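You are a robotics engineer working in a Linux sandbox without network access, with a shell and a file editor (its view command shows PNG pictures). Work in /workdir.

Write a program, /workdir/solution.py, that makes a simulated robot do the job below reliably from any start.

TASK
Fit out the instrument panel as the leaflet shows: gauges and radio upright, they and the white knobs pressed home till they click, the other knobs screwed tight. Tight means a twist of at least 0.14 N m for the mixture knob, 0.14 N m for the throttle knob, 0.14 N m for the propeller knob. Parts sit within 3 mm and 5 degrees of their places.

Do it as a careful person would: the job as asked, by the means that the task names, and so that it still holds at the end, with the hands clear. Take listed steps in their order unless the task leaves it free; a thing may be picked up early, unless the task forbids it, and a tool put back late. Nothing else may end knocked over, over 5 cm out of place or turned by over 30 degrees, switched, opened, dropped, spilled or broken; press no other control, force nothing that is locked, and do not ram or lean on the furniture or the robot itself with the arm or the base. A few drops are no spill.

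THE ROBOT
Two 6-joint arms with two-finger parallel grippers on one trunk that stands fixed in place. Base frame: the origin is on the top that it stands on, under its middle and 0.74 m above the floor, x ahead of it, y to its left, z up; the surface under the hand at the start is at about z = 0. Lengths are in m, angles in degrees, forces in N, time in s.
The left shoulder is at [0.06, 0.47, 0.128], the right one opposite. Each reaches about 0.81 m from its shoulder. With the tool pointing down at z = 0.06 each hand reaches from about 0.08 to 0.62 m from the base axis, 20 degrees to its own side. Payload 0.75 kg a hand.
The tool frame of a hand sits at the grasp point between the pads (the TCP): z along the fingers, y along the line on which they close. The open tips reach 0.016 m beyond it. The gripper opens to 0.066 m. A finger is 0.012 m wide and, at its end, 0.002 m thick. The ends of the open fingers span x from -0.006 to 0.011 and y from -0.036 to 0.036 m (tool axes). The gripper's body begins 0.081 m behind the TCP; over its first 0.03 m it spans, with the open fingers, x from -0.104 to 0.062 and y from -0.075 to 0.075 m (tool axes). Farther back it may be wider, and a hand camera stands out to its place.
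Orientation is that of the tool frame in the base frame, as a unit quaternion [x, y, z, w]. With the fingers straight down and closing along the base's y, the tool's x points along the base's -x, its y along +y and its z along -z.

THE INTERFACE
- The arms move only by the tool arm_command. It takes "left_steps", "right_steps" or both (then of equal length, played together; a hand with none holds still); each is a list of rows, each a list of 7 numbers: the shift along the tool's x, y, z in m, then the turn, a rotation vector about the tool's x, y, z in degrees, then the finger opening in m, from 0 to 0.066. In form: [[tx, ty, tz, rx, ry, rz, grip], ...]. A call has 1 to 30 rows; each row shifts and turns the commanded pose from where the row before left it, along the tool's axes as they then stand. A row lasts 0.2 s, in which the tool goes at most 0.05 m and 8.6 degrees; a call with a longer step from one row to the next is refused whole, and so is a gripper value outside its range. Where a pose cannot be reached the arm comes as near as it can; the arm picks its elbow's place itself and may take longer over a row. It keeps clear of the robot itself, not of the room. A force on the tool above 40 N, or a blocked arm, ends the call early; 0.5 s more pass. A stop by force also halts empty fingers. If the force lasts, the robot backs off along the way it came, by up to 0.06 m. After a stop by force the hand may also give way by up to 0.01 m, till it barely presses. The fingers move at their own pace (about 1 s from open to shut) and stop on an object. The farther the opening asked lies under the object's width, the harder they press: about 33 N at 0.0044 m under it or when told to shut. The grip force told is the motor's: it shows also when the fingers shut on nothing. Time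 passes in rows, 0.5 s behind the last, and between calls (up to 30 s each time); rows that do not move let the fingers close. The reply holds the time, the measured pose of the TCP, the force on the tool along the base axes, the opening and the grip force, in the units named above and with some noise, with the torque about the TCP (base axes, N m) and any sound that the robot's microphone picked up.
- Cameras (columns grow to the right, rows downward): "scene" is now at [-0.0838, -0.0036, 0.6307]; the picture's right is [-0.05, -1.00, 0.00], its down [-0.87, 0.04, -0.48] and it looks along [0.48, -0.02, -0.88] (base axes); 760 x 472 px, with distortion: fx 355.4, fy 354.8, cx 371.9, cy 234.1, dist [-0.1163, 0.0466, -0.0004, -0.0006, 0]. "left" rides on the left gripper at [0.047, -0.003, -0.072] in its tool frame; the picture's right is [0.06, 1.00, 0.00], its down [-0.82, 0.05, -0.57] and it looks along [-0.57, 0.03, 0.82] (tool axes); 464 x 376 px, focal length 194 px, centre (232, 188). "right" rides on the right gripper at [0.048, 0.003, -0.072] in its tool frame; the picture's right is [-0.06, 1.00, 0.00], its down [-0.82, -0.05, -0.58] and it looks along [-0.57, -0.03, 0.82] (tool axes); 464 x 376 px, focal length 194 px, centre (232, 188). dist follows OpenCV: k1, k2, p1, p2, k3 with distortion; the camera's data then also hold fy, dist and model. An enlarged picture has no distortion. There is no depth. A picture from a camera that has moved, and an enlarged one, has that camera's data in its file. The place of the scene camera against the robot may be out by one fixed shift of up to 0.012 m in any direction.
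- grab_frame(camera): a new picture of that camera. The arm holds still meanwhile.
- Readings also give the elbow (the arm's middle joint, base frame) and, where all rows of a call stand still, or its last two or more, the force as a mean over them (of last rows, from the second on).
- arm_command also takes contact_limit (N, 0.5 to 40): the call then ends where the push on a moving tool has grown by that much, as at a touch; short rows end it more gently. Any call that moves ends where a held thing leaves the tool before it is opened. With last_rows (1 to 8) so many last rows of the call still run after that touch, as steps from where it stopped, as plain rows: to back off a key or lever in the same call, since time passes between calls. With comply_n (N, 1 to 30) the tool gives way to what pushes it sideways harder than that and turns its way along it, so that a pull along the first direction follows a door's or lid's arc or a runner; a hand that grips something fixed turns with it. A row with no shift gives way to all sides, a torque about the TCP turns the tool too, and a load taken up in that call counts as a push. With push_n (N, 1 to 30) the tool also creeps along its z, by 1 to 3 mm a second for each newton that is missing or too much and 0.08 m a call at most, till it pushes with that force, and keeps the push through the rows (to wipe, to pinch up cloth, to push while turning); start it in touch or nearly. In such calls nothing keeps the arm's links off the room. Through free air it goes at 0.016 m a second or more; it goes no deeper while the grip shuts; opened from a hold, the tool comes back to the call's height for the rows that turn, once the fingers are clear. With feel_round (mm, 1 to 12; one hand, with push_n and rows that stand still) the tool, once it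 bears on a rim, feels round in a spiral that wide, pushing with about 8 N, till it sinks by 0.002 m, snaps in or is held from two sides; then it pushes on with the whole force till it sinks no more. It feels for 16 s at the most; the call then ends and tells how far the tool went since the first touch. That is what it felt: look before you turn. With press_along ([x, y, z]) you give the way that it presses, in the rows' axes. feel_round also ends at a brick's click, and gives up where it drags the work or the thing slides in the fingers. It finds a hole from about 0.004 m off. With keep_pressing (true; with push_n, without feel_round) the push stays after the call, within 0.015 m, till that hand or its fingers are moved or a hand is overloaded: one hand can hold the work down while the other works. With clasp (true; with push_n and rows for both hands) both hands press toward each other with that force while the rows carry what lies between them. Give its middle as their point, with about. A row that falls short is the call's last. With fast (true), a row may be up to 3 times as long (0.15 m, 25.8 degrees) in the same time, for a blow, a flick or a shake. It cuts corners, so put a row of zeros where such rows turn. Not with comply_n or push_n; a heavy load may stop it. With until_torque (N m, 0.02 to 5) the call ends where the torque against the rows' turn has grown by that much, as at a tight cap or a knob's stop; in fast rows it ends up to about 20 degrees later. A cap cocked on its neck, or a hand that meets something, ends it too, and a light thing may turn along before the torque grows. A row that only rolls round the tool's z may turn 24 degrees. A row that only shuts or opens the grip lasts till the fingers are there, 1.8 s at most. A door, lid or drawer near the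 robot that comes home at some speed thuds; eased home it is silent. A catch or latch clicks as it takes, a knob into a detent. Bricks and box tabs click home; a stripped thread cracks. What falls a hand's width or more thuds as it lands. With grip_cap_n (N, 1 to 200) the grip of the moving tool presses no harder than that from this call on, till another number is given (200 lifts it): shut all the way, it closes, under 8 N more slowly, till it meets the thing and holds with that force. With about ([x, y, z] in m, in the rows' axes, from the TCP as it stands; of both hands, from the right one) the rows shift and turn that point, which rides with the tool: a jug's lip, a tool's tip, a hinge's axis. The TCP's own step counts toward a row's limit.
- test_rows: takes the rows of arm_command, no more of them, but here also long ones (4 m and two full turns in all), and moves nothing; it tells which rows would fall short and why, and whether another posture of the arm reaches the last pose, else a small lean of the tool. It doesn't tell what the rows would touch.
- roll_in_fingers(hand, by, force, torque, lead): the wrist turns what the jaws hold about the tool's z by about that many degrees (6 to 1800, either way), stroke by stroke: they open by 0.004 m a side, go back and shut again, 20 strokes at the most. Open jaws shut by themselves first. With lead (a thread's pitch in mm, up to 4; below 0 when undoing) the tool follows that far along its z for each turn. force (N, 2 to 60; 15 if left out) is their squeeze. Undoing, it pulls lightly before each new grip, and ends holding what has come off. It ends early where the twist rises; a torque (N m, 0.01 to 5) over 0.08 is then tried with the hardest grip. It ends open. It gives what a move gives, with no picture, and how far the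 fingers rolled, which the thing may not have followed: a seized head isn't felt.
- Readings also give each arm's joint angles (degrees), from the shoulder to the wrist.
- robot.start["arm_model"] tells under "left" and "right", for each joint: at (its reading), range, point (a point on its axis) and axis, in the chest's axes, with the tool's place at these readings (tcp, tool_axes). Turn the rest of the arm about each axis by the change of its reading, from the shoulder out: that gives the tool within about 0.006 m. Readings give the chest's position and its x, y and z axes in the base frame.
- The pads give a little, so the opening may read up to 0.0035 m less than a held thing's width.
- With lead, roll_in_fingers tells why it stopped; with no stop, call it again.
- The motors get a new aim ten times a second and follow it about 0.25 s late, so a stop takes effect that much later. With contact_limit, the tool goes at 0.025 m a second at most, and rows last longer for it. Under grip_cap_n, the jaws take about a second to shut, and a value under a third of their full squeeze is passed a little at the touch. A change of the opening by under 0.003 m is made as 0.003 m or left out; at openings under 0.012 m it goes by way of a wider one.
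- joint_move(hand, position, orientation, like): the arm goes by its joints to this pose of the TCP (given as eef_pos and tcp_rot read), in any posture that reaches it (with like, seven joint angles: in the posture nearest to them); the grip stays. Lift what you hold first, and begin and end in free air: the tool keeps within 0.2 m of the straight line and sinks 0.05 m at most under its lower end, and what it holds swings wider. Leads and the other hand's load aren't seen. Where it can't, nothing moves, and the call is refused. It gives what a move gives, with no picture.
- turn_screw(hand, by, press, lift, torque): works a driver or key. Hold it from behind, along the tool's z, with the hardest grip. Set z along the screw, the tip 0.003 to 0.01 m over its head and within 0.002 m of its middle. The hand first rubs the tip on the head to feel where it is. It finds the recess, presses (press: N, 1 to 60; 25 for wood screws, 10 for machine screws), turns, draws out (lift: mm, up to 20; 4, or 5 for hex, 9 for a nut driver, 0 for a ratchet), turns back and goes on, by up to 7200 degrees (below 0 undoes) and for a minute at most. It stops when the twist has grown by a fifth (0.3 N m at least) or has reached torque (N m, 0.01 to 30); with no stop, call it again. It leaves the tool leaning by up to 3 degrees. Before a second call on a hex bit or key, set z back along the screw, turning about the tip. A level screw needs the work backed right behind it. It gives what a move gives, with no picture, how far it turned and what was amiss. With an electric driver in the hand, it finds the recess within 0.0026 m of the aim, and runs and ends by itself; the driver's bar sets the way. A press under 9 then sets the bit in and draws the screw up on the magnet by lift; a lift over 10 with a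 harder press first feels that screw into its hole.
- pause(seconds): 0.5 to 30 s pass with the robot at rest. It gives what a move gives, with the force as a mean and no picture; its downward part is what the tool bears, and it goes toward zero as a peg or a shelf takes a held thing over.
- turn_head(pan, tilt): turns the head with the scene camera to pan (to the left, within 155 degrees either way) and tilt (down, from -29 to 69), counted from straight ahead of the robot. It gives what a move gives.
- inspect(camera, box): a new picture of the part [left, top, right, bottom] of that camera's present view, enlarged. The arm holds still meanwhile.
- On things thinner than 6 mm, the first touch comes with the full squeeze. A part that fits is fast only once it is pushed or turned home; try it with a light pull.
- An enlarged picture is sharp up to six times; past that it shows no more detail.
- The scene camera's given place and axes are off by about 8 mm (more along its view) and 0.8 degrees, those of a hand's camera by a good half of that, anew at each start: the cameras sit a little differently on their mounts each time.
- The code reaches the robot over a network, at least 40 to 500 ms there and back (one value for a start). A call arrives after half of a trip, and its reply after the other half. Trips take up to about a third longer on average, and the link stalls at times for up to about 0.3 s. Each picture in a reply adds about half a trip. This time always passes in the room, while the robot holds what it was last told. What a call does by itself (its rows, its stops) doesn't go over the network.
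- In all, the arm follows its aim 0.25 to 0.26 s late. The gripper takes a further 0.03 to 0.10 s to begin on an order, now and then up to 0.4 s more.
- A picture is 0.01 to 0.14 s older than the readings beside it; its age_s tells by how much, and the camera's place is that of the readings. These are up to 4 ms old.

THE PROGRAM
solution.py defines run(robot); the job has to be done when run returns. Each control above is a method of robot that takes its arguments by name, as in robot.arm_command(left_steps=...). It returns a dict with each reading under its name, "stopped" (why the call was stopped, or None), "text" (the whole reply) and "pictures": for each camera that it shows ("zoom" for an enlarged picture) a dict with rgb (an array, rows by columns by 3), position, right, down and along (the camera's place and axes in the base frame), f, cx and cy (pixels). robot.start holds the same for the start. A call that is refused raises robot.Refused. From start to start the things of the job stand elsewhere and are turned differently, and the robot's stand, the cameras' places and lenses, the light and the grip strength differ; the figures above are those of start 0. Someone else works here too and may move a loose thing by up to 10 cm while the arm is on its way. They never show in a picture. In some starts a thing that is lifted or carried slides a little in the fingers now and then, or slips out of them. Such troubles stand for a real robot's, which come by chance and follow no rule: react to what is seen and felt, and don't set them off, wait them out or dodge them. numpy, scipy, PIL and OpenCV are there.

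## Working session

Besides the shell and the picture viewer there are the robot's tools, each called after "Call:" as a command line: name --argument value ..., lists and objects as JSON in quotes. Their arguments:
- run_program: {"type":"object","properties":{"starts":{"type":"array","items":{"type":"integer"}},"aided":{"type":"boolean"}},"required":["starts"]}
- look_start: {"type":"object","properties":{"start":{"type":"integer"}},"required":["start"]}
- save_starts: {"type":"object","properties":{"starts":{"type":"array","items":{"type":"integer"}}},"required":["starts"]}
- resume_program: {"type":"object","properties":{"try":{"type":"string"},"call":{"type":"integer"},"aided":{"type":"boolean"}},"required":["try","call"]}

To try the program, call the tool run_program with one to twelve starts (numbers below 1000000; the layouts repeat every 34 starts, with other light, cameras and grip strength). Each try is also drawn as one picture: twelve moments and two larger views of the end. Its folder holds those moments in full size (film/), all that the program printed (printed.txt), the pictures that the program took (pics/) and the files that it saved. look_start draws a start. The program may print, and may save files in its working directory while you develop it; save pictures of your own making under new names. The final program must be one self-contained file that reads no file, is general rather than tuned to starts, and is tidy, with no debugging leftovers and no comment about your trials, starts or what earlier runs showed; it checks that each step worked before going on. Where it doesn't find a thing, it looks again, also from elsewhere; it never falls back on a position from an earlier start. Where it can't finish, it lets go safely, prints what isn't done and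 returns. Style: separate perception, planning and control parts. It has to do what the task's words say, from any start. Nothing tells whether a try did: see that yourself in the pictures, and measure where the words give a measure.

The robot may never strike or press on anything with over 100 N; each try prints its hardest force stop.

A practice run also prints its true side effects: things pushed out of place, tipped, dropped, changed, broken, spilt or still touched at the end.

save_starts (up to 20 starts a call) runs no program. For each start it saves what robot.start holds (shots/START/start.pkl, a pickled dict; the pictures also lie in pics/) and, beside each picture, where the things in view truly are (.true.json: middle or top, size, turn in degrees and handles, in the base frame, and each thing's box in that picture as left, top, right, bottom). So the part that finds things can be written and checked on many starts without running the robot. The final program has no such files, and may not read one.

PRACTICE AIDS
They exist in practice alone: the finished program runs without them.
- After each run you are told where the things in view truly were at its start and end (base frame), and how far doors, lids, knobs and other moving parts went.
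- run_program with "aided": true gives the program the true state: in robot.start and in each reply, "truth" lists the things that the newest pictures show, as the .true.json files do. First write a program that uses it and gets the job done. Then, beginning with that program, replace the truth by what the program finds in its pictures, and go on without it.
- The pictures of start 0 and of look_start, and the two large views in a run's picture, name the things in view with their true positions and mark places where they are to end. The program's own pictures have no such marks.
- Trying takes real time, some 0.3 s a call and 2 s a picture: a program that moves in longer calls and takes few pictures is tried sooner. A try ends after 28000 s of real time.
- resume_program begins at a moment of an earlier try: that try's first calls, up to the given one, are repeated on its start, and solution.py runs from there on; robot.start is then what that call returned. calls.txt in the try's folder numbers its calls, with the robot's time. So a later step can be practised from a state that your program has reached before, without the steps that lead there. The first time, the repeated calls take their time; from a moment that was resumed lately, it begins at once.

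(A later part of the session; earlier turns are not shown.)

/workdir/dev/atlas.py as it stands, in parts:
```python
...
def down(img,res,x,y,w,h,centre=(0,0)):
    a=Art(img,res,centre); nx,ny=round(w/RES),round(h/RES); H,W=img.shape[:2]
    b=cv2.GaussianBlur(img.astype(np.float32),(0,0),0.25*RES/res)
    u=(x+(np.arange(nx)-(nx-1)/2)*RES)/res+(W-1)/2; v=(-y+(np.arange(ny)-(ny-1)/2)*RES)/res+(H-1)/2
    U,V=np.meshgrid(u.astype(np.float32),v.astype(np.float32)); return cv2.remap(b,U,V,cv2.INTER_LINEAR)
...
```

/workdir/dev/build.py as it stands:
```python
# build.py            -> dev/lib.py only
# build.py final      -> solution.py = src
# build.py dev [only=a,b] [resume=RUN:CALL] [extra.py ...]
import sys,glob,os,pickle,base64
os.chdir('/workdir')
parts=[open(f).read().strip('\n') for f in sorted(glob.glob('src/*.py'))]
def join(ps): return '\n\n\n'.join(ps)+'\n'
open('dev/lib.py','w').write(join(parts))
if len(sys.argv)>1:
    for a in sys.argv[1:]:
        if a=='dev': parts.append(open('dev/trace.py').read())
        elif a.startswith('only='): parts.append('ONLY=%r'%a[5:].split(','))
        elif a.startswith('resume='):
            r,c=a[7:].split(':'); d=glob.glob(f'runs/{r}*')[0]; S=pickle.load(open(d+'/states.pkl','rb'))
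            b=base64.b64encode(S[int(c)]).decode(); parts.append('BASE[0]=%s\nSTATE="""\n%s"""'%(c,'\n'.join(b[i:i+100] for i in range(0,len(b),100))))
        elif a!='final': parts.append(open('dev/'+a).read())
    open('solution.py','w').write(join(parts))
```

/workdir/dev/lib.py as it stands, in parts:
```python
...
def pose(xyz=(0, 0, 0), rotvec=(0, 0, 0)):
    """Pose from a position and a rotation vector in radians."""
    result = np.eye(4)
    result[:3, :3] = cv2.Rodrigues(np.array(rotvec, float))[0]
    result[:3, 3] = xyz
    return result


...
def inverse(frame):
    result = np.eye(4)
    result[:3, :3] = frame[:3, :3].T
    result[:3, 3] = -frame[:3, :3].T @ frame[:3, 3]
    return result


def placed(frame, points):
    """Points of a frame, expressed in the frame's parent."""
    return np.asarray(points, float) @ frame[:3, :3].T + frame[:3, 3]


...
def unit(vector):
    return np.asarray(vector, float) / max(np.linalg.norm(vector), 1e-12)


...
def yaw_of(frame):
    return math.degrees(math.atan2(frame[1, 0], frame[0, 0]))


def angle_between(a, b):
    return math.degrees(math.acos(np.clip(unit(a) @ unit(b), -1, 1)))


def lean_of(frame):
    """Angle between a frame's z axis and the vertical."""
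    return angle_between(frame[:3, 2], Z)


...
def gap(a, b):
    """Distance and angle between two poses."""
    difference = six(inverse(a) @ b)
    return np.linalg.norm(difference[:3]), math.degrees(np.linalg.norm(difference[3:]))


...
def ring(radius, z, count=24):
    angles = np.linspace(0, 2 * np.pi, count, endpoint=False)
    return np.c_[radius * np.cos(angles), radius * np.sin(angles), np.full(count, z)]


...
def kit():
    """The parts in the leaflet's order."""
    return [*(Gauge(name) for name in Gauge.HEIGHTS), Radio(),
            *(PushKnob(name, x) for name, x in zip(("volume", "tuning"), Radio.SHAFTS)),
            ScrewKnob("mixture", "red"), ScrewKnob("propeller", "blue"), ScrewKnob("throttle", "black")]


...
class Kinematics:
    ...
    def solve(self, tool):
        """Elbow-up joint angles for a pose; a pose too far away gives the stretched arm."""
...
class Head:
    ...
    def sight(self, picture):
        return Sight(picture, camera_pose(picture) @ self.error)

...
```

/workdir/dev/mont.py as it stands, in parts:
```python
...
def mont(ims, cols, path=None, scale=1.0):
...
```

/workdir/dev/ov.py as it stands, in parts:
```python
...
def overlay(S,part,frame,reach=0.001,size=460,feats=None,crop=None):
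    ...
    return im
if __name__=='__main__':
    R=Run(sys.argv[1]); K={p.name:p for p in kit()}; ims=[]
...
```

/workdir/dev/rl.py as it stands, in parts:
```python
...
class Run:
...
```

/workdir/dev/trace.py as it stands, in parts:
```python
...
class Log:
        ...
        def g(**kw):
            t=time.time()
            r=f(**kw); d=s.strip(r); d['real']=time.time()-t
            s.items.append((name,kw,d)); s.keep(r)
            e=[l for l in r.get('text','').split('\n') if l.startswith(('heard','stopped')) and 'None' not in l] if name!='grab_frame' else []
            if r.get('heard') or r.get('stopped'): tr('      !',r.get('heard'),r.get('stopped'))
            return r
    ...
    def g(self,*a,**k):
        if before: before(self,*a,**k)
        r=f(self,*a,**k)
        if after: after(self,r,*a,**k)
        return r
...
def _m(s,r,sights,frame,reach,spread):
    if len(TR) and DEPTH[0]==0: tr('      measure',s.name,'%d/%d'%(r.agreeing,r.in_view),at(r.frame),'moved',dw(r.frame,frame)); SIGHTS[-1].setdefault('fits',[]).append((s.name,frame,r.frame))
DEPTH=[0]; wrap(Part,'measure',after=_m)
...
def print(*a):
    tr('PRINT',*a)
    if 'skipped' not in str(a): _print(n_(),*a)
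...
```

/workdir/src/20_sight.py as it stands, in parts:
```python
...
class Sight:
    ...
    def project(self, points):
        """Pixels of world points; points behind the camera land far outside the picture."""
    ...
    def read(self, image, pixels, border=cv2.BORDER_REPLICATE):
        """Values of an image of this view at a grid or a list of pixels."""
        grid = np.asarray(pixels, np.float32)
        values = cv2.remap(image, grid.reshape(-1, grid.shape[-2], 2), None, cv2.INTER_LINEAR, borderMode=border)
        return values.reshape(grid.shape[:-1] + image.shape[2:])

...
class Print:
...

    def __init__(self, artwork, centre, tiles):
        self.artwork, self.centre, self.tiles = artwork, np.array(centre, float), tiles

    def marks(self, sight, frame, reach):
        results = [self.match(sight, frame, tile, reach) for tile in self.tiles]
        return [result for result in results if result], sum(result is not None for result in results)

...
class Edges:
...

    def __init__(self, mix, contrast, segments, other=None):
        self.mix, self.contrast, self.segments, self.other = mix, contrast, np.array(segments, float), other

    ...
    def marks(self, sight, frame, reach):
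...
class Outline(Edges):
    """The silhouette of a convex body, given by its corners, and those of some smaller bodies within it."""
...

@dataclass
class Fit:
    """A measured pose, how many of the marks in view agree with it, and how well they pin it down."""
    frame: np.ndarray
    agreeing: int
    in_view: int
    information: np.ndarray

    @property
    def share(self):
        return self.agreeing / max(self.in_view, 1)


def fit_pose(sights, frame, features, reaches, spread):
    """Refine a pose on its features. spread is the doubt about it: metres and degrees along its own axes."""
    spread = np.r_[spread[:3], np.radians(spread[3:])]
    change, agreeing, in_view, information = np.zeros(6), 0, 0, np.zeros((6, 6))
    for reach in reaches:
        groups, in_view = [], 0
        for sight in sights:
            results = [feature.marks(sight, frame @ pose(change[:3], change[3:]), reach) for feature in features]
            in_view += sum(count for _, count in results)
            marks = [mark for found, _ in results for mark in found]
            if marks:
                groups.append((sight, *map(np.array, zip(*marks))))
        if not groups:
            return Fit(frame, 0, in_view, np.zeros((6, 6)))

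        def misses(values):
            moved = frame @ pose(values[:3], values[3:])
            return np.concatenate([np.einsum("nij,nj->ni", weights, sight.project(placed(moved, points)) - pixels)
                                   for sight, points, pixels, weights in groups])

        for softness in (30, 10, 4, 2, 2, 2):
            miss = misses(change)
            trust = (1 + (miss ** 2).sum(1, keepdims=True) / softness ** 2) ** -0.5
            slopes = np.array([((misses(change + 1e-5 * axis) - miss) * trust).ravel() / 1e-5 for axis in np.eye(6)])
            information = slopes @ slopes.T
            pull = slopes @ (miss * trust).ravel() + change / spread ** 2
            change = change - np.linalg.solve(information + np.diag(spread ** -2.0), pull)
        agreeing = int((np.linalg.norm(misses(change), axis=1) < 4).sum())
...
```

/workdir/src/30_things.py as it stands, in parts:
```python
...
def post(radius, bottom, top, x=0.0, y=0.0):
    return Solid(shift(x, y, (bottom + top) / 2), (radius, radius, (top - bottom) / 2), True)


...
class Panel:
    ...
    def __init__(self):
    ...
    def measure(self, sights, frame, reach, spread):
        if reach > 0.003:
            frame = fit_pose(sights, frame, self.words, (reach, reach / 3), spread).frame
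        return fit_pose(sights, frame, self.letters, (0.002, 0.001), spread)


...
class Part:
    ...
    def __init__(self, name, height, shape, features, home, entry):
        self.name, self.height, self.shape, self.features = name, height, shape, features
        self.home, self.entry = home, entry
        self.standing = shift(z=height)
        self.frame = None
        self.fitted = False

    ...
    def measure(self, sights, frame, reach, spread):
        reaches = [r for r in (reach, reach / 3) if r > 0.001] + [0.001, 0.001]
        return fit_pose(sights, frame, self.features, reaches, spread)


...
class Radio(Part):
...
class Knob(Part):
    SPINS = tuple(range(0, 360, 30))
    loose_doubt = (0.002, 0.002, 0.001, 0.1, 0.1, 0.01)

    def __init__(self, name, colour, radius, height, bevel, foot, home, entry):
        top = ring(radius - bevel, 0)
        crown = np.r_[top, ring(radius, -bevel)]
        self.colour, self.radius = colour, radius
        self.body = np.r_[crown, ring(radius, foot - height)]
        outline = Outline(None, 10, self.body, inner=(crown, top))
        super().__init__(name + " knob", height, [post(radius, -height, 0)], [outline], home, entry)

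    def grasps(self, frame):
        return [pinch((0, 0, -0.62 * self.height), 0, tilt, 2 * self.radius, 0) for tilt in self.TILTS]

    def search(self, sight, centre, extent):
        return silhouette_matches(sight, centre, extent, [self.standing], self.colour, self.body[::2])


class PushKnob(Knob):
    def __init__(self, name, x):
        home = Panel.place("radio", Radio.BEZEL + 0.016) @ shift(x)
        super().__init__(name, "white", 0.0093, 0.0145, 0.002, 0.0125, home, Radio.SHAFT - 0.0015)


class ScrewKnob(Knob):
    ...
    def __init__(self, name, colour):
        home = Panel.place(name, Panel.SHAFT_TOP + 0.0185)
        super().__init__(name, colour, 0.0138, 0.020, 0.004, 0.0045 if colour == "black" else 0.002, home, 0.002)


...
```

View /workdir/tmp/m2.png

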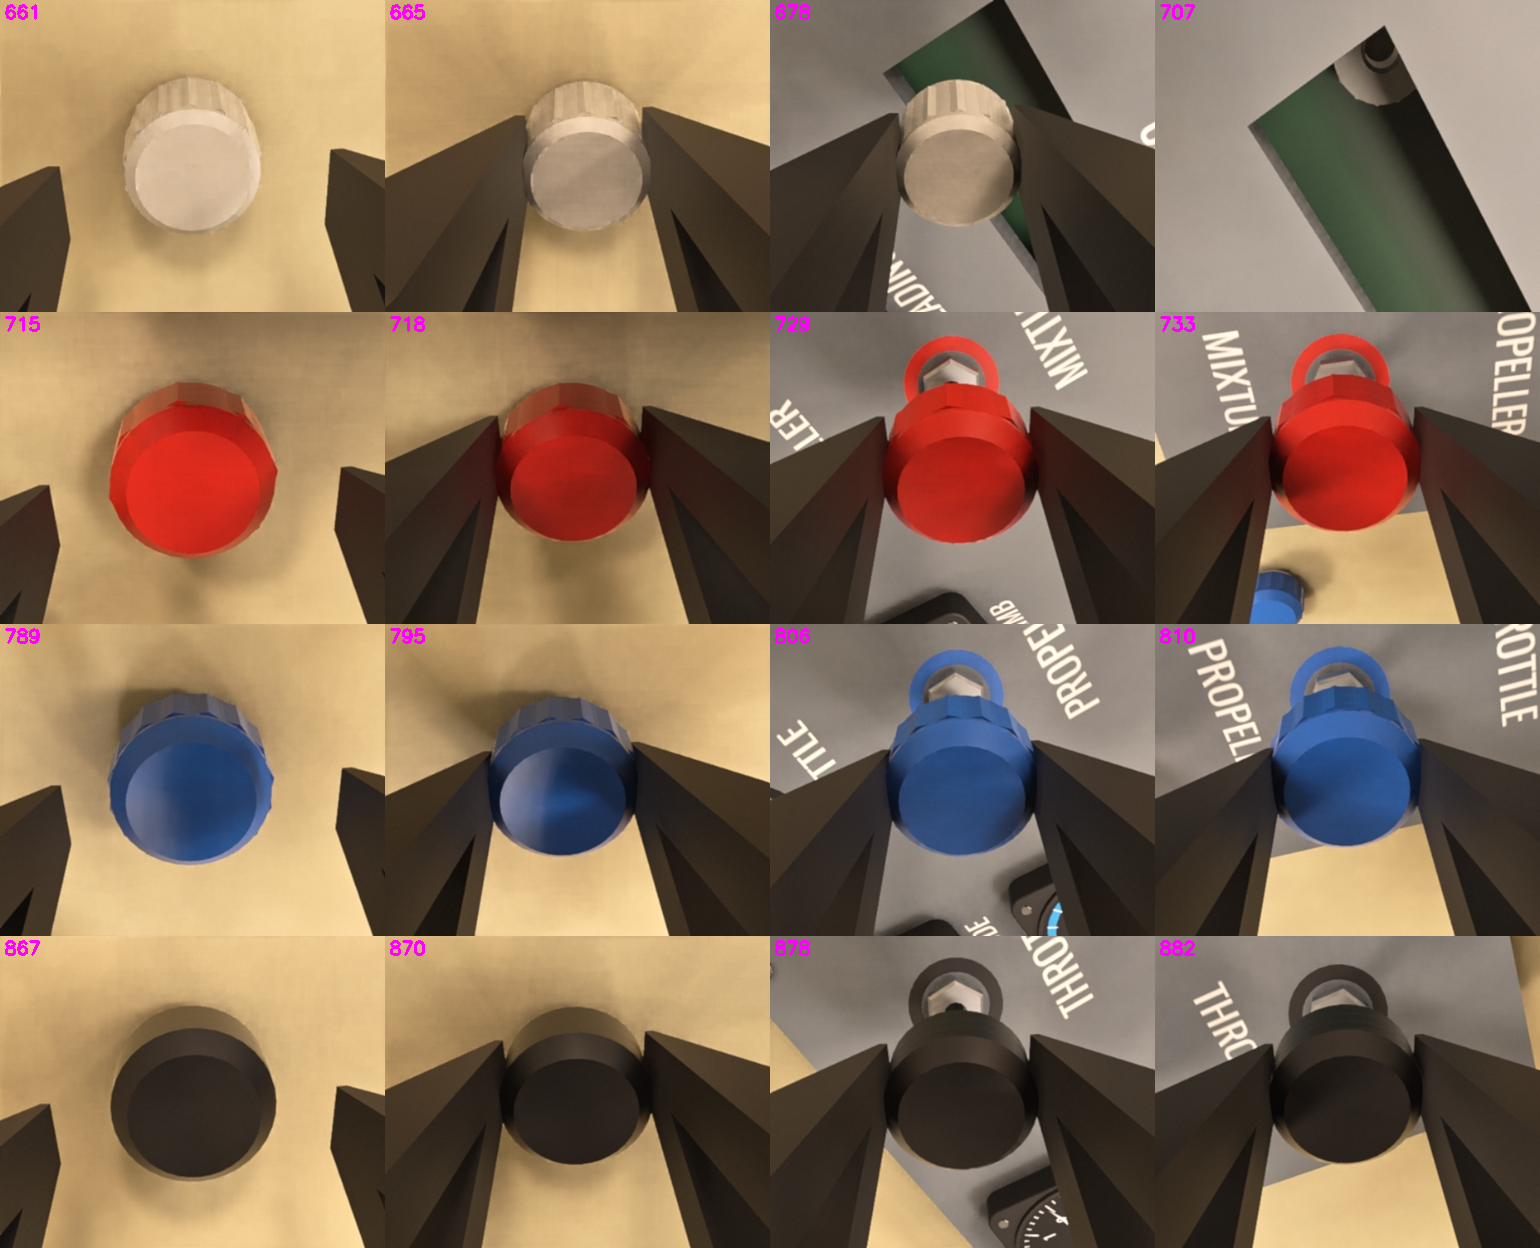

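```bash
cd /workdir/dev; cat > t_kn3.py <<'E'
from ov import *
from scipy.optimize import minimize
A,B=Run('015'),Run('016'); K={p.name:p for p in kit()}
def sets(n):
    if n=='white': return [(B,c) for c in(11,13,15,17,19,21)]+[(A,c) for c in(428,456,661,434,665,670,678)]
    return [(A,c) for c,d in A.S.items() if any(f[0].startswith(n) for f in d.get('fits',[])) and 'tool' in d][1:]
def outl(p):
    rt,rs,b,rf,zf=p; top=ring(rt,0,32); crown=np.r_[top,ring(rs,-b,32)]; return Outline(None,8,np.r_[crown,ring(rf,-zf,32)],inner=(crown,top))
ims=[]
for n,p in(('white',[.0075,.009,.0015,.009,.0138]),('mixture',[.0105,.0135,.004,.0135,.018]),('propeller',[.0105,.0135,.004,.0135,.018]),('throttle',[.0105,.0135,.004,.0135,.018])):
    V=[(R.sight(c),R.S[c]['fits'][0][1].copy(),c) for R,c in sets(n)]; p=np.array(p); F0=[v[1] for v in V]; F=list(F0)
    for it in range(5):
        F=[fit_pose([S],f0,[outl(p)],(.003,.001,.001),(.002,.002,.00002 if it<2 else .00005,.02,.02,.01)).frame for (S,_,c),f0 in zip(V,F0)]
        O=outl(p); M=[]
        for (S,_,c),f in zip(V,F):
            m=O.marks(S,f,.0013)[0]; pts=np.array([x[0] for x in m]); r=np.hypot(*pts[:,:2].T)
            kind=np.where(pts[:,2]>-1e-6,0,np.where(abs(pts[:,2]+p[2])<1e-6,1,np.where(abs(pts[:,2]+p[4])<1e-6,2,3))); k=kind<3
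            M.append((S,f,pts[k,:2]/r[k,None],kind[k],np.array([x[1] for x in m])[k],np.array([x[2] for x in m])[k]))
        def res(v):
            rr=np.array([v[0],v[1],v[3]]); zz=np.array([0,-v[2],-v[4]]); out=[]
            for i,(S,f,d,k,px,w) in enumerate(M):
                t=v[5+3*i:8+3*i]; out.append(np.einsum('nij,nj->ni',w,S.project(placed(f,np.c_[d*rr[k,None],zz[k]]+t))-px).ravel()*0.3); out.append([(f[2,3]+t[2]-F0[i][2,3])/.0005])
            return np.concatenate(out+[[(v[3]-v[1])/.0001]])
        v=least_squares(res,np.r_[p,np.zeros(3*len(M))],loss='cauchy',x_scale=1e-3).x; p=v[:5]
    print(n,(p*1000).round(2),'dz',(v[7::3]*1000).round(1))
    for (S,_,c),f in list(zip(V,F))[-5:]: ims.append(overlay(S,K['tuning knob' if n=='white' else n+' knob'],f,feats=[outl(p)],size=300))
mont(ims,5,'/workdir/tmp/m.png',1)
E
python3 t_kn3.py
```

```text
white [ 7.85  9.07  1.91  9.14 14.53] dz [ 0.1 -0.2 -2.4 -0.  -0.5 -0.4  0.1  0.3 -0.   0.3  0.9  0.4  0.5]
mixture [10.88 13.85  3.76 13.89 15.67] dz [ 0.3 -1.2  0.2 -0.1 -0.3]
propeller [10.75 13.76  3.89 13.84 15.38] dz [-0.1 -0.3  0.3  0.2 -0.9]
throttle [10.9  13.84  3.63 13.83 15.32] dz [ 0.2 -1.5 -0.2  0.2 -0.9]
```

View /workdir/tmp/m.png

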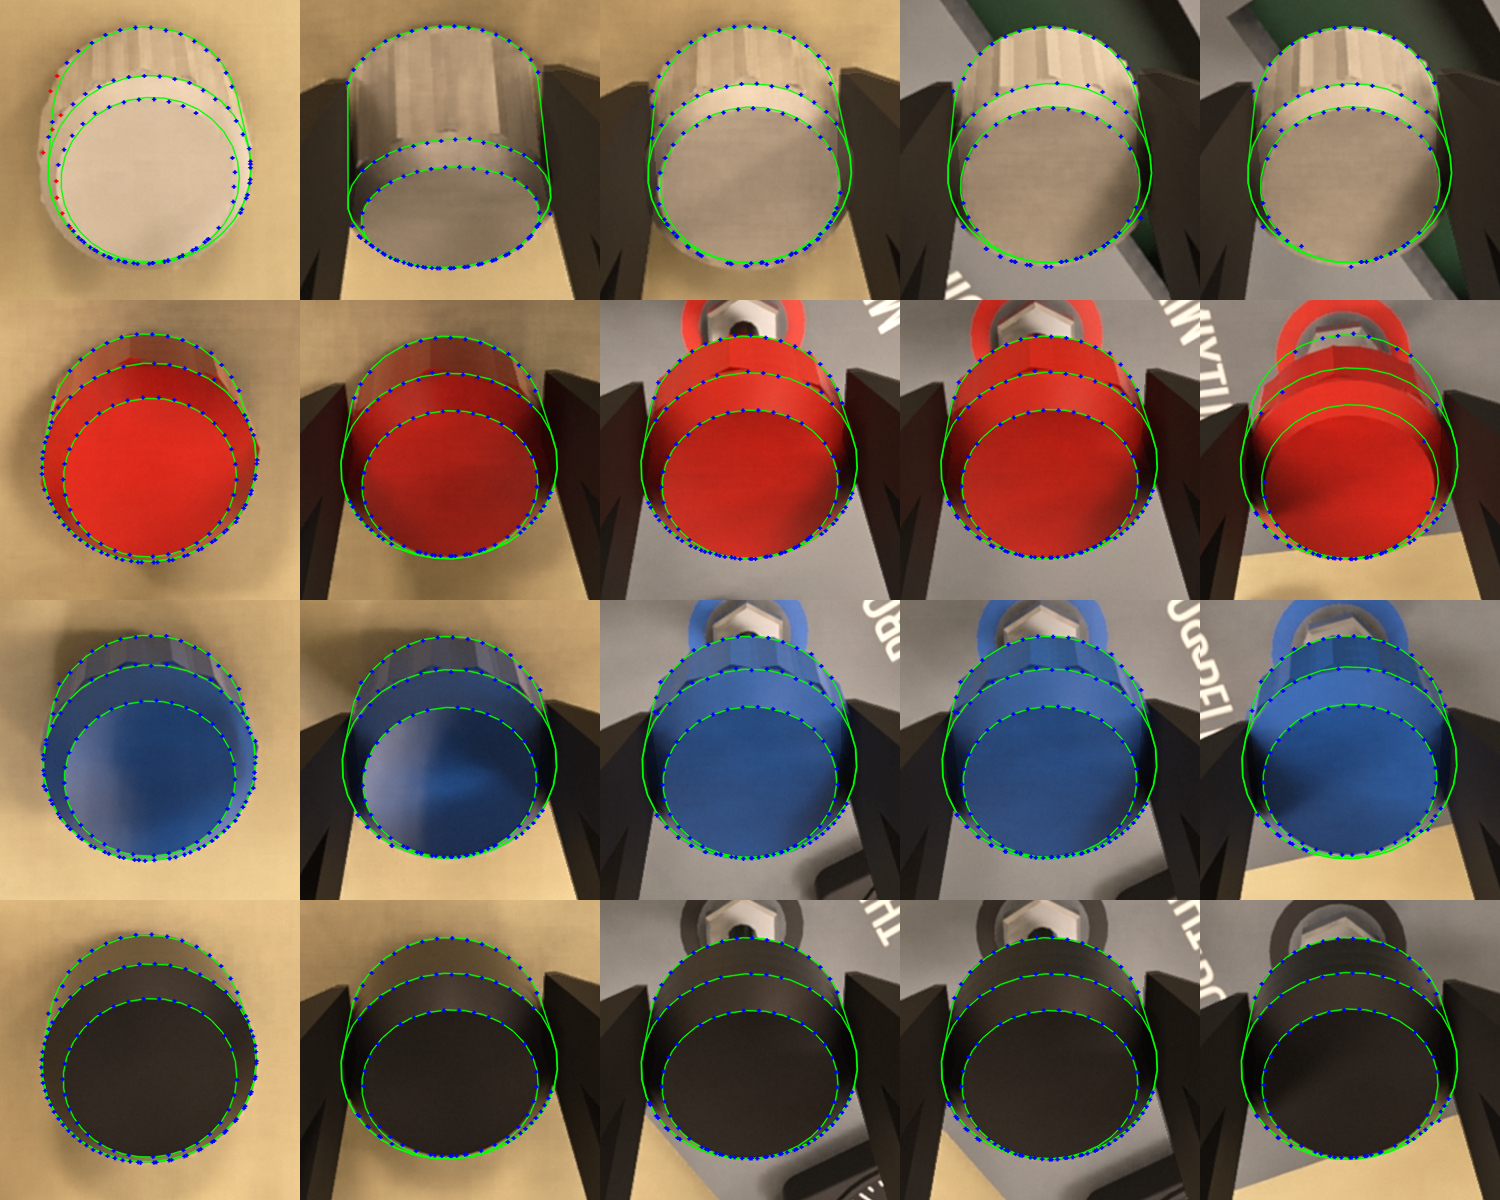

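```bash
cd /workdir; python3 - <<'E'
def sub(f,a,b):
    s=open(f).read(); assert a in s,(f,a); open(f,'w').write(s.replace(a,b,1))
f='src/30_things.py'
sub(f,'''    def __init__(self, name, colour, radius, height, bevel, foot, home, entry):
        top = ring(radius - bevel, 0)
        crown = np.r_[top, ring(radius, -bevel)]
        self.colour, self.radius = colour, radius
        self.body = np.r_[crown, ring(radius, foot - height)]
        outline = Outline(None, 10, self.body, inner=(crown, top))
        super().__init__(name + " knob", height, [post(radius, -height, 0)], [outline], home, entry)''','''    def __init__(self, name, colour, height, profile, home, entry):
        """The profile is radius and z of the top's rim, of the shoulder and of the side's lower end."""
        top, shoulder, foot = (ring(radius, z, 32) for radius, z in profile)
        self.colour, self.radius, self.body = colour, profile[1][0], np.r_[top, shoulder, foot]
        outline = Outline(None, 8, self.body, inner=(np.r_[top, shoulder], top))
        super().__init__(name + " knob", height, [post(self.radius, -height, 0)], [outline], home, entry)''')
sub(f,'''super().__init__(name, "white", 0.0093, 0.0145, 0.002, 0.0125, home, Radio.SHAFT - 0.0015)''','''profile = (0.00785, 0), (0.0091, -0.0018), (0.0091, -0.0143)
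        super().__init__(name, "white", 0.0145, profile, home, Radio.SHAFT - 0.0015)''')
sub(f,'''super().__init__(name, colour, 0.0138, 0.020, 0.004, 0.0045 if colour == "black" else 0.002, home, 0.002)''','''profile = (0.01085, 0), (0.01385, -0.0038), (0.01385, -0.0154)
        super().__init__(name, colour, 0.020, profile, home, 0.002)''')
sub(f,'loose_doubt = (0.002, 0.002, 0.001, 0.1, 0.1, 0.01)','loose_doubt = (0.002, 0.002, 0.001, 1, 1, 0.01)')
sub(f,'self.body[::2])','self.body[::3])')
E
cd dev; python3 build.py; cat > t_rep.py <<'E'
from ov import *
K={p.name:p for p in kit()}; rng=np.random.default_rng(0)
def rep(R,c,n=6,amp=.0025,rot=2):
    S=R.sight(c); name,f0,f1=R.S[c]['fits'][-1]; p=K[name]
    f=p.measure([S],f0,.005,p.loose_doubt); out=[]
    for k in range(n):
        d=rng.normal(size=6); g=p.measure([S],f.frame@pose(unit(d[:3])*amp,unit(d[3:])*np.radians(rot)*(1,1,len(p.SPINS)==1)),.005,p.loose_doubt)
        out.append((gap(g.frame,f.frame)[0]*1000,angle_between(g.frame[:3,2],f.frame[:3,2])))
    h=inverse(R.S[c]['tool'])@f.frame
    print(c,name[:6],f'{f.agreeing}/{f.in_view}',(f.frame[:3,3]*1000).round(1),'lean %.1f yaw %.1f'%(lean_of(f.frame),yaw_of(f.frame)),'tool',(h[:3,3]*1000).round(1),'worst',np.max(out,0).round(1),'med',np.median(out,0).round(1))
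if __name__=='__main__':
    R=Run(sys.argv[1])
    for c in map(int,sys.argv[2:]): rep(R,c)
E
python3 t_rep.py 015 428 434 456 661 665 670 678 685 693 715 718 721 729 733 789 795 798 806 810 867 870 873 878 882 412 415; python3 t_rep.py 016 3 5 7 9 11 13 15 17 19 21 25 31 34 36 43 47 52
```

```text
428 volume 109/120 [ 314.  -230.5   16.6] lean 0.5 yaw -0.0 tool [-4.  -0.2 27.4] worst [0.1 0.1] med [0.  0.1]
434 volume 92/94 [ 315.4 -230.9   16.2] lean 0.6 yaw -0.0 tool [-1.9 -0.1  7.9] worst [0.1 0.1] med [0.  0.1]
456 volume 108/120 [ 399.1 -177.7   17. ] lean 0.6 yaw 90.0 tool [-3.3  0.6 26.8] worst [0.2 0.6] med [0.1 0.4]
661 tuning 103/120 [ 318.6 -223.1   17.3] lean 0.8 yaw 30.0 tool [ 1.2  0.  25.7] worst [3.8 8.1] med [0.4 0.3]
665 tuning 80/85 [ 318.3 -222.3   17.9] lean 0.2 yaw 30.0 tool [ 2.8 -0.   4.8] worst [0.4 0.5] med [0.1 0.2]
670 tuning 80/85 [215.2  44.8 105.9] lean 0.1 yaw 60.2 tool [ 2.9 -0.   4.6] worst [0.3 0.1] med [0.1 0.1]
678 tuning 79/85 [216.5  42.9  91.6] lean 0.3 yaw 60.1 tool [3.  0.  4.3] worst [0.1 0.2] med [0.1 0.1]
685 tuning 78/85 [215.9  44.3  93.9] lean 0.2 yaw 60.0 tool [3.  0.  4.2] worst [0.1 0.2] med [0.1 0.1]
693 tuning 51/73 [214.8  45.6  89.8] lean 3.6 yaw 60.4 tool [10.2 -0.4 -6. ] worst [6.2 4.6] med [2.5 3.9]
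715 mixtur 118/120 [ 454.6 -102.4   20.2] lean 0.3 yaw -0.0 tool [ 0.7 -0.  25.8] worst [0.  0.2] med [0.  0.1]
718 mixtur 95/98 [ 454.8 -103.1   19.5] lean 0.3 yaw -0.0 tool [-0.7  0.   2.5] worst [0.  0.1] med [0.  0.1]
721 mixtur 92/98 [227.1 -79.5 116.6] lean 1.3 yaw 60.6 tool [-0.5  0.   2.2] worst [0.  0.1] med [0.  0.1]
729 mixtur 95/98 [226.9 -78.1 106.6] lean 1.0 yaw 60.2 tool [-0.6  0.1  2.3] worst [0.  0.1] med [0. 0.]
733 mixtur 92/97 [227.6 -77.   99.5] lean 0.0 yaw -94.6 tool [ 0.1 -0.   5.1] worst [0.1 0.2] med [0. 0.]
789 propel 119/120 [ 183.6 -195.3   20.7] lean 0.3 yaw 120.0 tool [ 0.1 -1.5 23.8] worst [0.  0.1] med [0.  0.1]
795 propel 88/94 [ 185.3 -193.9   20.3] lean 0.2 yaw 120.0 tool [ 2.1 -0.1  5.7] worst [0.1 0.2] med [0.1 0.2]
798 propel 90/94 [296.4 -80.6 120.1] lean 0.7 yaw 60.2 tool [ 2.3 -0.1  5.4] worst [0.  0.2] med [0.  0.1]
806 propel 90/93 [297.1 -77.4 107.7] lean 1.0 yaw 60.3 tool [ 2.2 -0.1  5.5] worst [0.1 0.2] med [0.  0.1]
810 propel 86/94 [297.7 -76.8  99.6] lean 0.4 yaw -101.9 tool [2.8 0.  7.1] worst [0.1 0.3] med [0.1 0.2]
867 thrott 117/120 [ 483.2 -154.7   20.3] lean 0.4 yaw 30.0 tool [ 0.6  0.4 24.2] worst [0.  0.2] med [0.  0.1]
870 thrott 90/96 [ 483.1 -154.8   19.7] lean 0.2 yaw 30.0 tool [-0.9 -0.1  3.6] worst [0.  0.1] med [0.  0.1]
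873 thrott 90/96 [367.  -78.7 115.5] lean 0.4 yaw 60.4 tool [-0.8 -0.1  3.5] worst [0.  0.1] med [0.  0.1]
878 thrott 92/96 [367.7 -77.2 107.5] lean 0.4 yaw 60.3 tool [-0.8 -0.1  3.5] worst [0.  0.1] med [0.  0.1]
882 thrott 88/95 [368.  -76.8  99.3] lean 0.3 yaw -109.4 tool [-0.1  0.1  4.3] worst [0.  0.2] med [0.  0.1]
412 radio 39/82 [ 220.4 -358.4   18.3] lean 81.5 yaw 75.6 tool [-1.1 41.3 36.2] worst [8.  6.1] med [4.  4.9]
415 radio 44/60 [ 214.7 -355.4   16.6] lean 80.1 yaw 82.9 tool [-1.9 40.5 16.8] worst [3.3 2.4] med [0.7 0.9]
3 radio 79/138 [ 213.2 -354.9   17.1] lean 83.5 yaw 83.0 tool [-6.4 -0.2 88.3] worst [ 3.7 11.1] med [ 3.4 10. ]
5 radio 117/142 [ 214.3 -354.    18.2] lean 80.4 yaw 83.6 tool [-7.6  0.1 90.1] worst [0. 0.] med [0. 0.]
7 radio 83/142 [ 211.3 -357.9    4.3] lean 88.4 yaw 83.5 tool [ -8.3  -3.5 102.2] worst [10.5  6.7] med [2.7 2.5]
9 radio 89/142 [ 213.8 -353.1   23.5] lean 66.3 yaw 83.7 tool [-6.1  0.5 82.3] worst [1.8 3.6] med [1.4 3. ]
11 tuning 108/120 [ 313.8 -230.3   18.2] lean 0.4 yaw 0.0 tool [-0.3  1.3 65.2] worst [0.4 0.2] med [0.1 0.1]
13 tuning 110/120 [ 314.8 -230.6   20.9] lean 0.2 yaw 0.0 tool [ 1.3  2.1 63.9] worst [0.3 0.3] med [0.3 0.1]
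15 tuning 105/120 [ 317.6 -230.7   21. ] lean 0.7 yaw 0.0 tool [ 2.   0.4 64.9] worst [0.4 0.2] med [0.3 0.2]
17 tuning 103/120 [ 316.7 -232.3   21.1] lean 0.6 yaw 0.0 tool [ 1.4 -0.9 62.5] worst [6.  2.8] med [0.2 0.3]
19 tuning 107/120 [ 318.7 -230.2   20.8] lean 0.4 yaw 0.0 tool [ 3.9 -0.4 63.5] worst [0.3 0.2] med [0.3 0.1]
21 tuning 110/120 [ 315.9 -230.3   20.5] lean 3.0 yaw 0.0 tool [ 4.5 -1.4 64.2] worst [3.6 3.3] med [3.5 1.4]
25 radio 64/81 [ 216.1 -355.7   17. ] lean 82.2 yaw 81.9 tool [-2.  38.7 37.5] worst [6.1 7.9] med [3.  3.7]
31 radio 39/60 [ 213.6 -353.3   16.2] lean 80.4 yaw 84.2 tool [-4.6 40.3 20.5] worst [ 4.4 24.8] med [1.7 1.3]
34 radio 40/61 [ 213.7 -356.4   81.3] lean 1.4 yaw 4.0 tool [-4.8 40.  21.5] worst [0.4 0.8] med [0.4 0.7]
36 radio 27/66 [ 214.3 -356.8   38. ] lean 13.2 yaw -0.7 tool [-5.4 38.6 23.2] worst [ 2.1 10.9] med [1.1 6.6]
43 radio 89/89 [ 216.5 -358.9   35.8] lean 0.4 yaw 5.0 tool [ 2.  -5.2 78.5] worst [0. 0.] med [0. 0.]
47 radio 85/132 [ 211.3 -359.8   35.7] lean 0.9 yaw 5.1 tool [-2.7  6.8 78.9] worst [7.9 7.1] med [0.2 1. ]
52 radio 35/138 [ 212.7 -354.6   36.7] lean 6.3 yaw 4.6 tool [-4.5  0.  78. ] worst [6.  6.5] med [5.8 6.4]
```

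```bash
cd /workdir; python3 - <<'E'
def sub(f,a,b):
    s=open(f).read(); assert a in s,(f,a); open(f,'w').write(s.replace(a,b,1))
f='src/20_sight.py'
s=open(f).read()
i=s.index('@dataclass\nclass Fit')
s=s[:i]+'''@dataclass
class Fit:
    """A measured pose, the worth of the marks in view and of those that agree, and how well they pin it down."""
    frame: np.ndarray
    agreeing: float
    in_view: float
    information: np.ndarray

    @property
    def share(self):
        return self.agreeing / max(self.in_view, 1)


def fit_pose(sights, frame, features, reaches, spread):
    """Refine a pose on its features. spread is the doubt about it: metres and degrees along its own axes."""
    spread = np.r_[spread[:3], np.radians(spread[3:])]
    change, agreeing, in_view, information = np.zeros(6), 0, 0, np.zeros((6, 6))
    for reach in reaches:
        groups, worths, in_view = [], [], 0
        for sight, feature in itertools.product(sights, features):
            marks, count = feature.marks(sight, frame @ pose(change[:3], change[3:]), reach)
            in_view += count * feature.WORTH
            if marks:
                groups.append((sight, *map(np.array, zip(*marks))))
                worths += [feature.WORTH] * len(marks)
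        if not groups:
            return Fit(frame, 0, in_view, np.zeros((6, 6)))

        def misses(values):
            moved = frame @ pose(values[:3], values[3:])
            return np.concatenate([np.einsum("nij,nj->ni", weights, sight.project(placed(moved, points)) - pixels)
                                   for sight, points, pixels, weights in groups])

        # Marks that were sought far and wide are less to be trusted.
        credit = np.sqrt(worths)[:, None] * min(1.0, 0.001 / reach) ** EXPO
        for softness in (30, 10, 4, 2, 2, 2):
            miss = misses(change)
            trust = credit * (1 + (miss ** 2).sum(1, keepdims=True) / softness ** 2) ** -0.5
            slopes = np.array([((misses(change + 1e-5 * axis) - miss) * trust).ravel() / 1e-5 for axis in np.eye(6)])
            information = slopes @ slopes.T
            pull = slopes @ (miss * trust).ravel() + change / spread ** 2
            change = change - np.linalg.solve(information + np.diag(spread ** -2.0), pull)
        agreeing = np.dot(worths, np.linalg.norm(misses(change), axis=1) < 4)
    return Fit(frame @ pose(change[:3], change[3:]), agreeing, in_view, information)
EXPO=1
'''
open(f,'w').write(s)
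sub(f,'''    def __init__(self, artwork, centre, tiles):''','''    WORTH = 1.0

    def __init__(self, artwork, centre, tiles):''')
sub(f,'''    def __init__(self, mix, contrast, segments, other=None):''','''    WORTH = 0.1

    def __init__(self, mix, contrast, segments, other=None):''')
f='src/30_things.py'
sub(f,'''        reaches = [r for r in (reach, reach / 3) if r > 0.001] + [0.001, 0.001]
        return fit_pose(sights, frame, self.features, reaches, spread)''','''        """The best fit near a frame; where it is poor, fits from some frames round about are tried as well."""
        reaches = [r for r in (reach, reach / 2, reach / 4) if r > 0.001] + [0.001, 0.001]
        best = fit_pose(sights, frame, self.features, reaches, spread)
        steps = np.diag(np.r_[spread[:3], np.radians(spread[3:])])[np.r_[spread] > (0.0015,) * 3 + (1.5,) * 3]
        for step in [sign * step for step in steps[::-1] for sign in (2, -2)]:
            if best.share < 0.8:
                other = fit_pose(sights, frame @ pose(step[:3], step[3:]), self.features, reaches, spread)
                best = other if other.agreeing > best.agreeing else best
        return best''')
sub(f,'profile = (0.00785, 0), (0.0091, -0.0018), (0.0091, -0.0143)','profile = (0.0081, 0), (0.00935, -0.0018), (0.00935, -0.0145)')
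E
cd dev; python3 build.py; sed -i 's/{f.agreeing}\/{f.in_view}/{f.agreeing:.1f}\/{f.in_view:.1f}/; s/^if __name__==.__main__.:/&\n    import lib; lib.EXPO=float(os.environ.get("EXPO",1))/' t_rep.py
sed -i "s/'%d\/%d'%(r.agreeing/'%.1f\/%.1f'%(r.agreeing/" trace.py
for e in 1 2; do (export EXPO=$e; python3 t_rep.py 015 412 415 661 665; python3 t_rep.py 016 3 5 7 9 13 21 25 31 34 36 47 52) > ../tmp/e$e.txt & done; wait; cat ../tmp/e1.txt ../tmp/e2.txt
```

```text
412 radio 5.7/10.4 [ 214.1 -354.    18.9] lean 62.5 yaw 81.0 tool [-7.  37.9 39.8] worst [ 5.2 13.9] med [ 4.8 10.4]
415 radio 4.3/8.6 [ 214.  -355.1   18.3] lean 81.5 yaw 83.8 tool [-3.5 40.3 15.7] worst [0.2 1.1] med [0.2 0.8]
661 tuning 9.6/12.0 [ 319.3 -222.8   16. ] lean 0.2 yaw 30.0 tool [ 0.4 -0.  27. ] worst [2.1 1.6] med [0.6 0.8]
665 tuning 8.3/8.6 [ 319.4 -221.7   15.6] lean 0.4 yaw 30.0 tool [ 1.5 -0.   7.1] worst [1.  1.2] med [0.4 0.7]
3 radio 8.5/13.8 [ 213.7 -354.9   19.6] lean 78.1 yaw 83.3 tool [-4.3 -0.5 86.8] worst [10.9  3. ] med [5.5 0.7]
5 radio 18.0/20.5 [ 214.2 -354.    18.3] lean 80.3 yaw 83.6 tool [-7.7  0.1 90.1] worst [0. 0.] med [0. 0.]
7 radio 8.5/14.0 [ 215.1 -354.8   18.2] lean 80.6 yaw 83.7 tool [-6.8 -0.  88. ] worst [0.2 0.2] med [0. 0.]
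9 radio 9.2/17.6 [ 214.8 -354.5   24.1] lean 71.0 yaw 83.4 tool [-4.6 -0.6 82.1] worst [1.9 3.9] med [0.4 0.6]
13 tuning 11.1/12.0 [ 316.2 -230.5   16.6] lean 0.3 yaw 0.0 tool [-0.1  2.2 68.2] worst [1.5 2.1] med [0.5 0.5]
21 tuning 11.0/12.0 [ 316.5 -230.4   16.5] lean 0.4 yaw 0.0 tool [ 3.4 -1.4 68. ] worst [1.2 1.4] med [0.6 1.1]
25 radio 6.9/11.5 [ 214.  -354.8   18. ] lean 79.8 yaw 83.8 tool [-4.3 38.  37.7] worst [0.  0.1] med [0. 0.]
31 radio 4.0/8.4 [ 212.8 -353.3   18.2] lean 80.1 yaw 84.6 tool [-6.3 40.4 19.3] worst [0.8 3.4] med [0.3 0.8]
34 radio 6.7/8.8 [ 213.6 -356.5   81.3] lean 0.7 yaw 4.0 tool [-4.7 40.1 21.5] worst [0.6 1.3] med [0.1 0.5]
36 radio 8.1/8.8 [ 212.9 -356.    39.5] lean 1.3 yaw 3.9 tool [-4.8 40.1 21.6] worst [1.6 1.9] med [0.8 1. ]
47 radio 16.3/19.5 [ 216.3 -359.3   35.6] lean 0.2 yaw 5.1 tool [ 1.8  6.3 76.9] worst [0.  0.1] med [0. 0.]
52 radio 14.6/20.0 [ 216.1 -359.4   35.8] lean 0.2 yaw 4.6 tool [-8.5  3.4 80.8] worst [0.1 0.1] med [0. 0.]
412 radio 5.6/10.5 [ 214.2 -354.5   18.1] lean 79.9 yaw 83.8 tool [-6.5 38.4 40.3] worst [ 4.3 23.7] med [1.3 0.4]
415 radio 4.3/8.6 [ 214.  -355.1   18.3] lean 81.5 yaw 83.8 tool [-3.5 40.3 15.7] worst [0.2 1.1] med [0.1 0.4]
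661 tuning 10.6/12.0 [ 319.2 -222.8   16.3] lean 0.2 yaw 30.0 tool [ 0.5 -0.  26.7] worst [2.3 1.6] med [0.4 0.8]
665 tuning 7.9/8.6 [ 319.4 -221.7   15.5] lean 0.4 yaw 30.0 tool [ 1.4 -0.1  7.2] worst [1.  1.2] med [0.4 0.8]
3 radio 8.6/13.9 [ 213.4 -355.    17.8] lean 81.7 yaw 82.9 tool [-5.7 -0.3 88. ] worst [4.5 8.5] med [1.  2.7]
5 radio 18.0/20.5 [ 214.2 -354.    18.3] lean 80.3 yaw 83.6 tool [-7.7  0.1 90.1] worst [0. 0.] med [0. 0.]
7 radio 7.3/14.0 [ 214.2 -353.    13.8] lean 81.5 yaw 83.1 tool [-7.3  1.6 92.5] worst [9.8 7.2] med [3.9 1.8]
9 radio 8.8/20.6 [ 214.2 -352.9   22.5] lean 69.0 yaw 83.9 tool [-6.7  0.1 83.1] worst [2.4 3.3] med [1.1 1.6]
13 tuning 11.1/12.0 [ 316.2 -230.5   16.6] lean 0.3 yaw 0.0 tool [-0.1  2.2 68.2] worst [1.4 2. ] med [0.5 0.6]
21 tuning 10.9/12.0 [ 316.5 -230.3   16.5] lean 0.3 yaw 0.0 tool [ 3.4 -1.5 68. ] worst [1.2 2.1] med [0.6 1.1]
25 radio 6.9/11.5 [ 214.  -354.8   18. ] lean 79.8 yaw 83.8 tool [-4.3 38.  37.7] worst [0.1 0.1] med [0. 0.]
31 radio 4.0/8.5 [ 212.9 -353.3   18.3] lean 80.3 yaw 84.5 tool [-6.2 40.4 19.1] worst [0.9 4.4] med [0.  0.2]
34 radio 6.7/8.8 [ 213.6 -356.5   81.2] lean 1.2 yaw 4.0 tool [-4.8 40.1 21.6] worst [0.7 0.8] med [0.4 0.5]
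36 radio 8.1/9.2 [ 212.9 -356.    39.5] lean 1.3 yaw 3.9 tool [-4.8 40.1 21.6] worst [1.6 1.8] med [0.1 0.2]
47 radio 16.4/19.5 [ 216.3 -359.3   35.6] lean 0.2 yaw 5.1 tool [ 1.8  6.3 76.9] worst [0.  0.1] med [0. 0.]
52 radio 14.6/20.0 [ 216.1 -359.4   35.8] lean 0.1 yaw 4.7 tool [-8.5  3.4 80.8] worst [0.1 0. ] med [0. 0.]
```

```bash
cd /workdir/dev; sed -i 's/ \*\* EXPO//; /^EXPO=1/d' ../src/20_sight.py; python3 build.py; python3 - <<'E'
s=open('t_kn3.py').read()
s=s.replace("for n,p in(('white',[.0075,.009,.0015,.009,.0138]),('mixture',[.0105,.0135,.004,.0135,.018]),('propeller',[.0105,.0135,.004,.0135,.018]),('throttle',[.0105,.0135,.004,.0135,.018])):","for n,p in(('white',[.0081,.0094,.0016,.0094,.0143]),):")
s=s.replace("p=np.array(p); F0=[v[1] for v in V];","p=np.array(p); F0=[K['tuning knob'].measure([v[0]],v[1],.005,K['tuning knob'].loose_doubt).frame for v in V]\n    for v,f in zip(V,F0):\n        if f[2,3]<.03: r=f[:3,3]-v[0].frame[:3,3]; f[:3,3]+=r*(.0143-f[2,3])/r[2]\n    V,F0=V[:11],F0[:11]\n    pass;")
s=s.replace("[-5:]","[-10:]").replace("(v[3]-v[1])/.0001","(v[3]-v[1])/.001")
exec(s)
E
```

```text
white [ 8.06  9.57  1.68  9.51 14.5 ] dz [-0.1  0.  -0.   0.1 -0.1  0.1 -0.   0.  -0.1  0.2 -0.1]
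```

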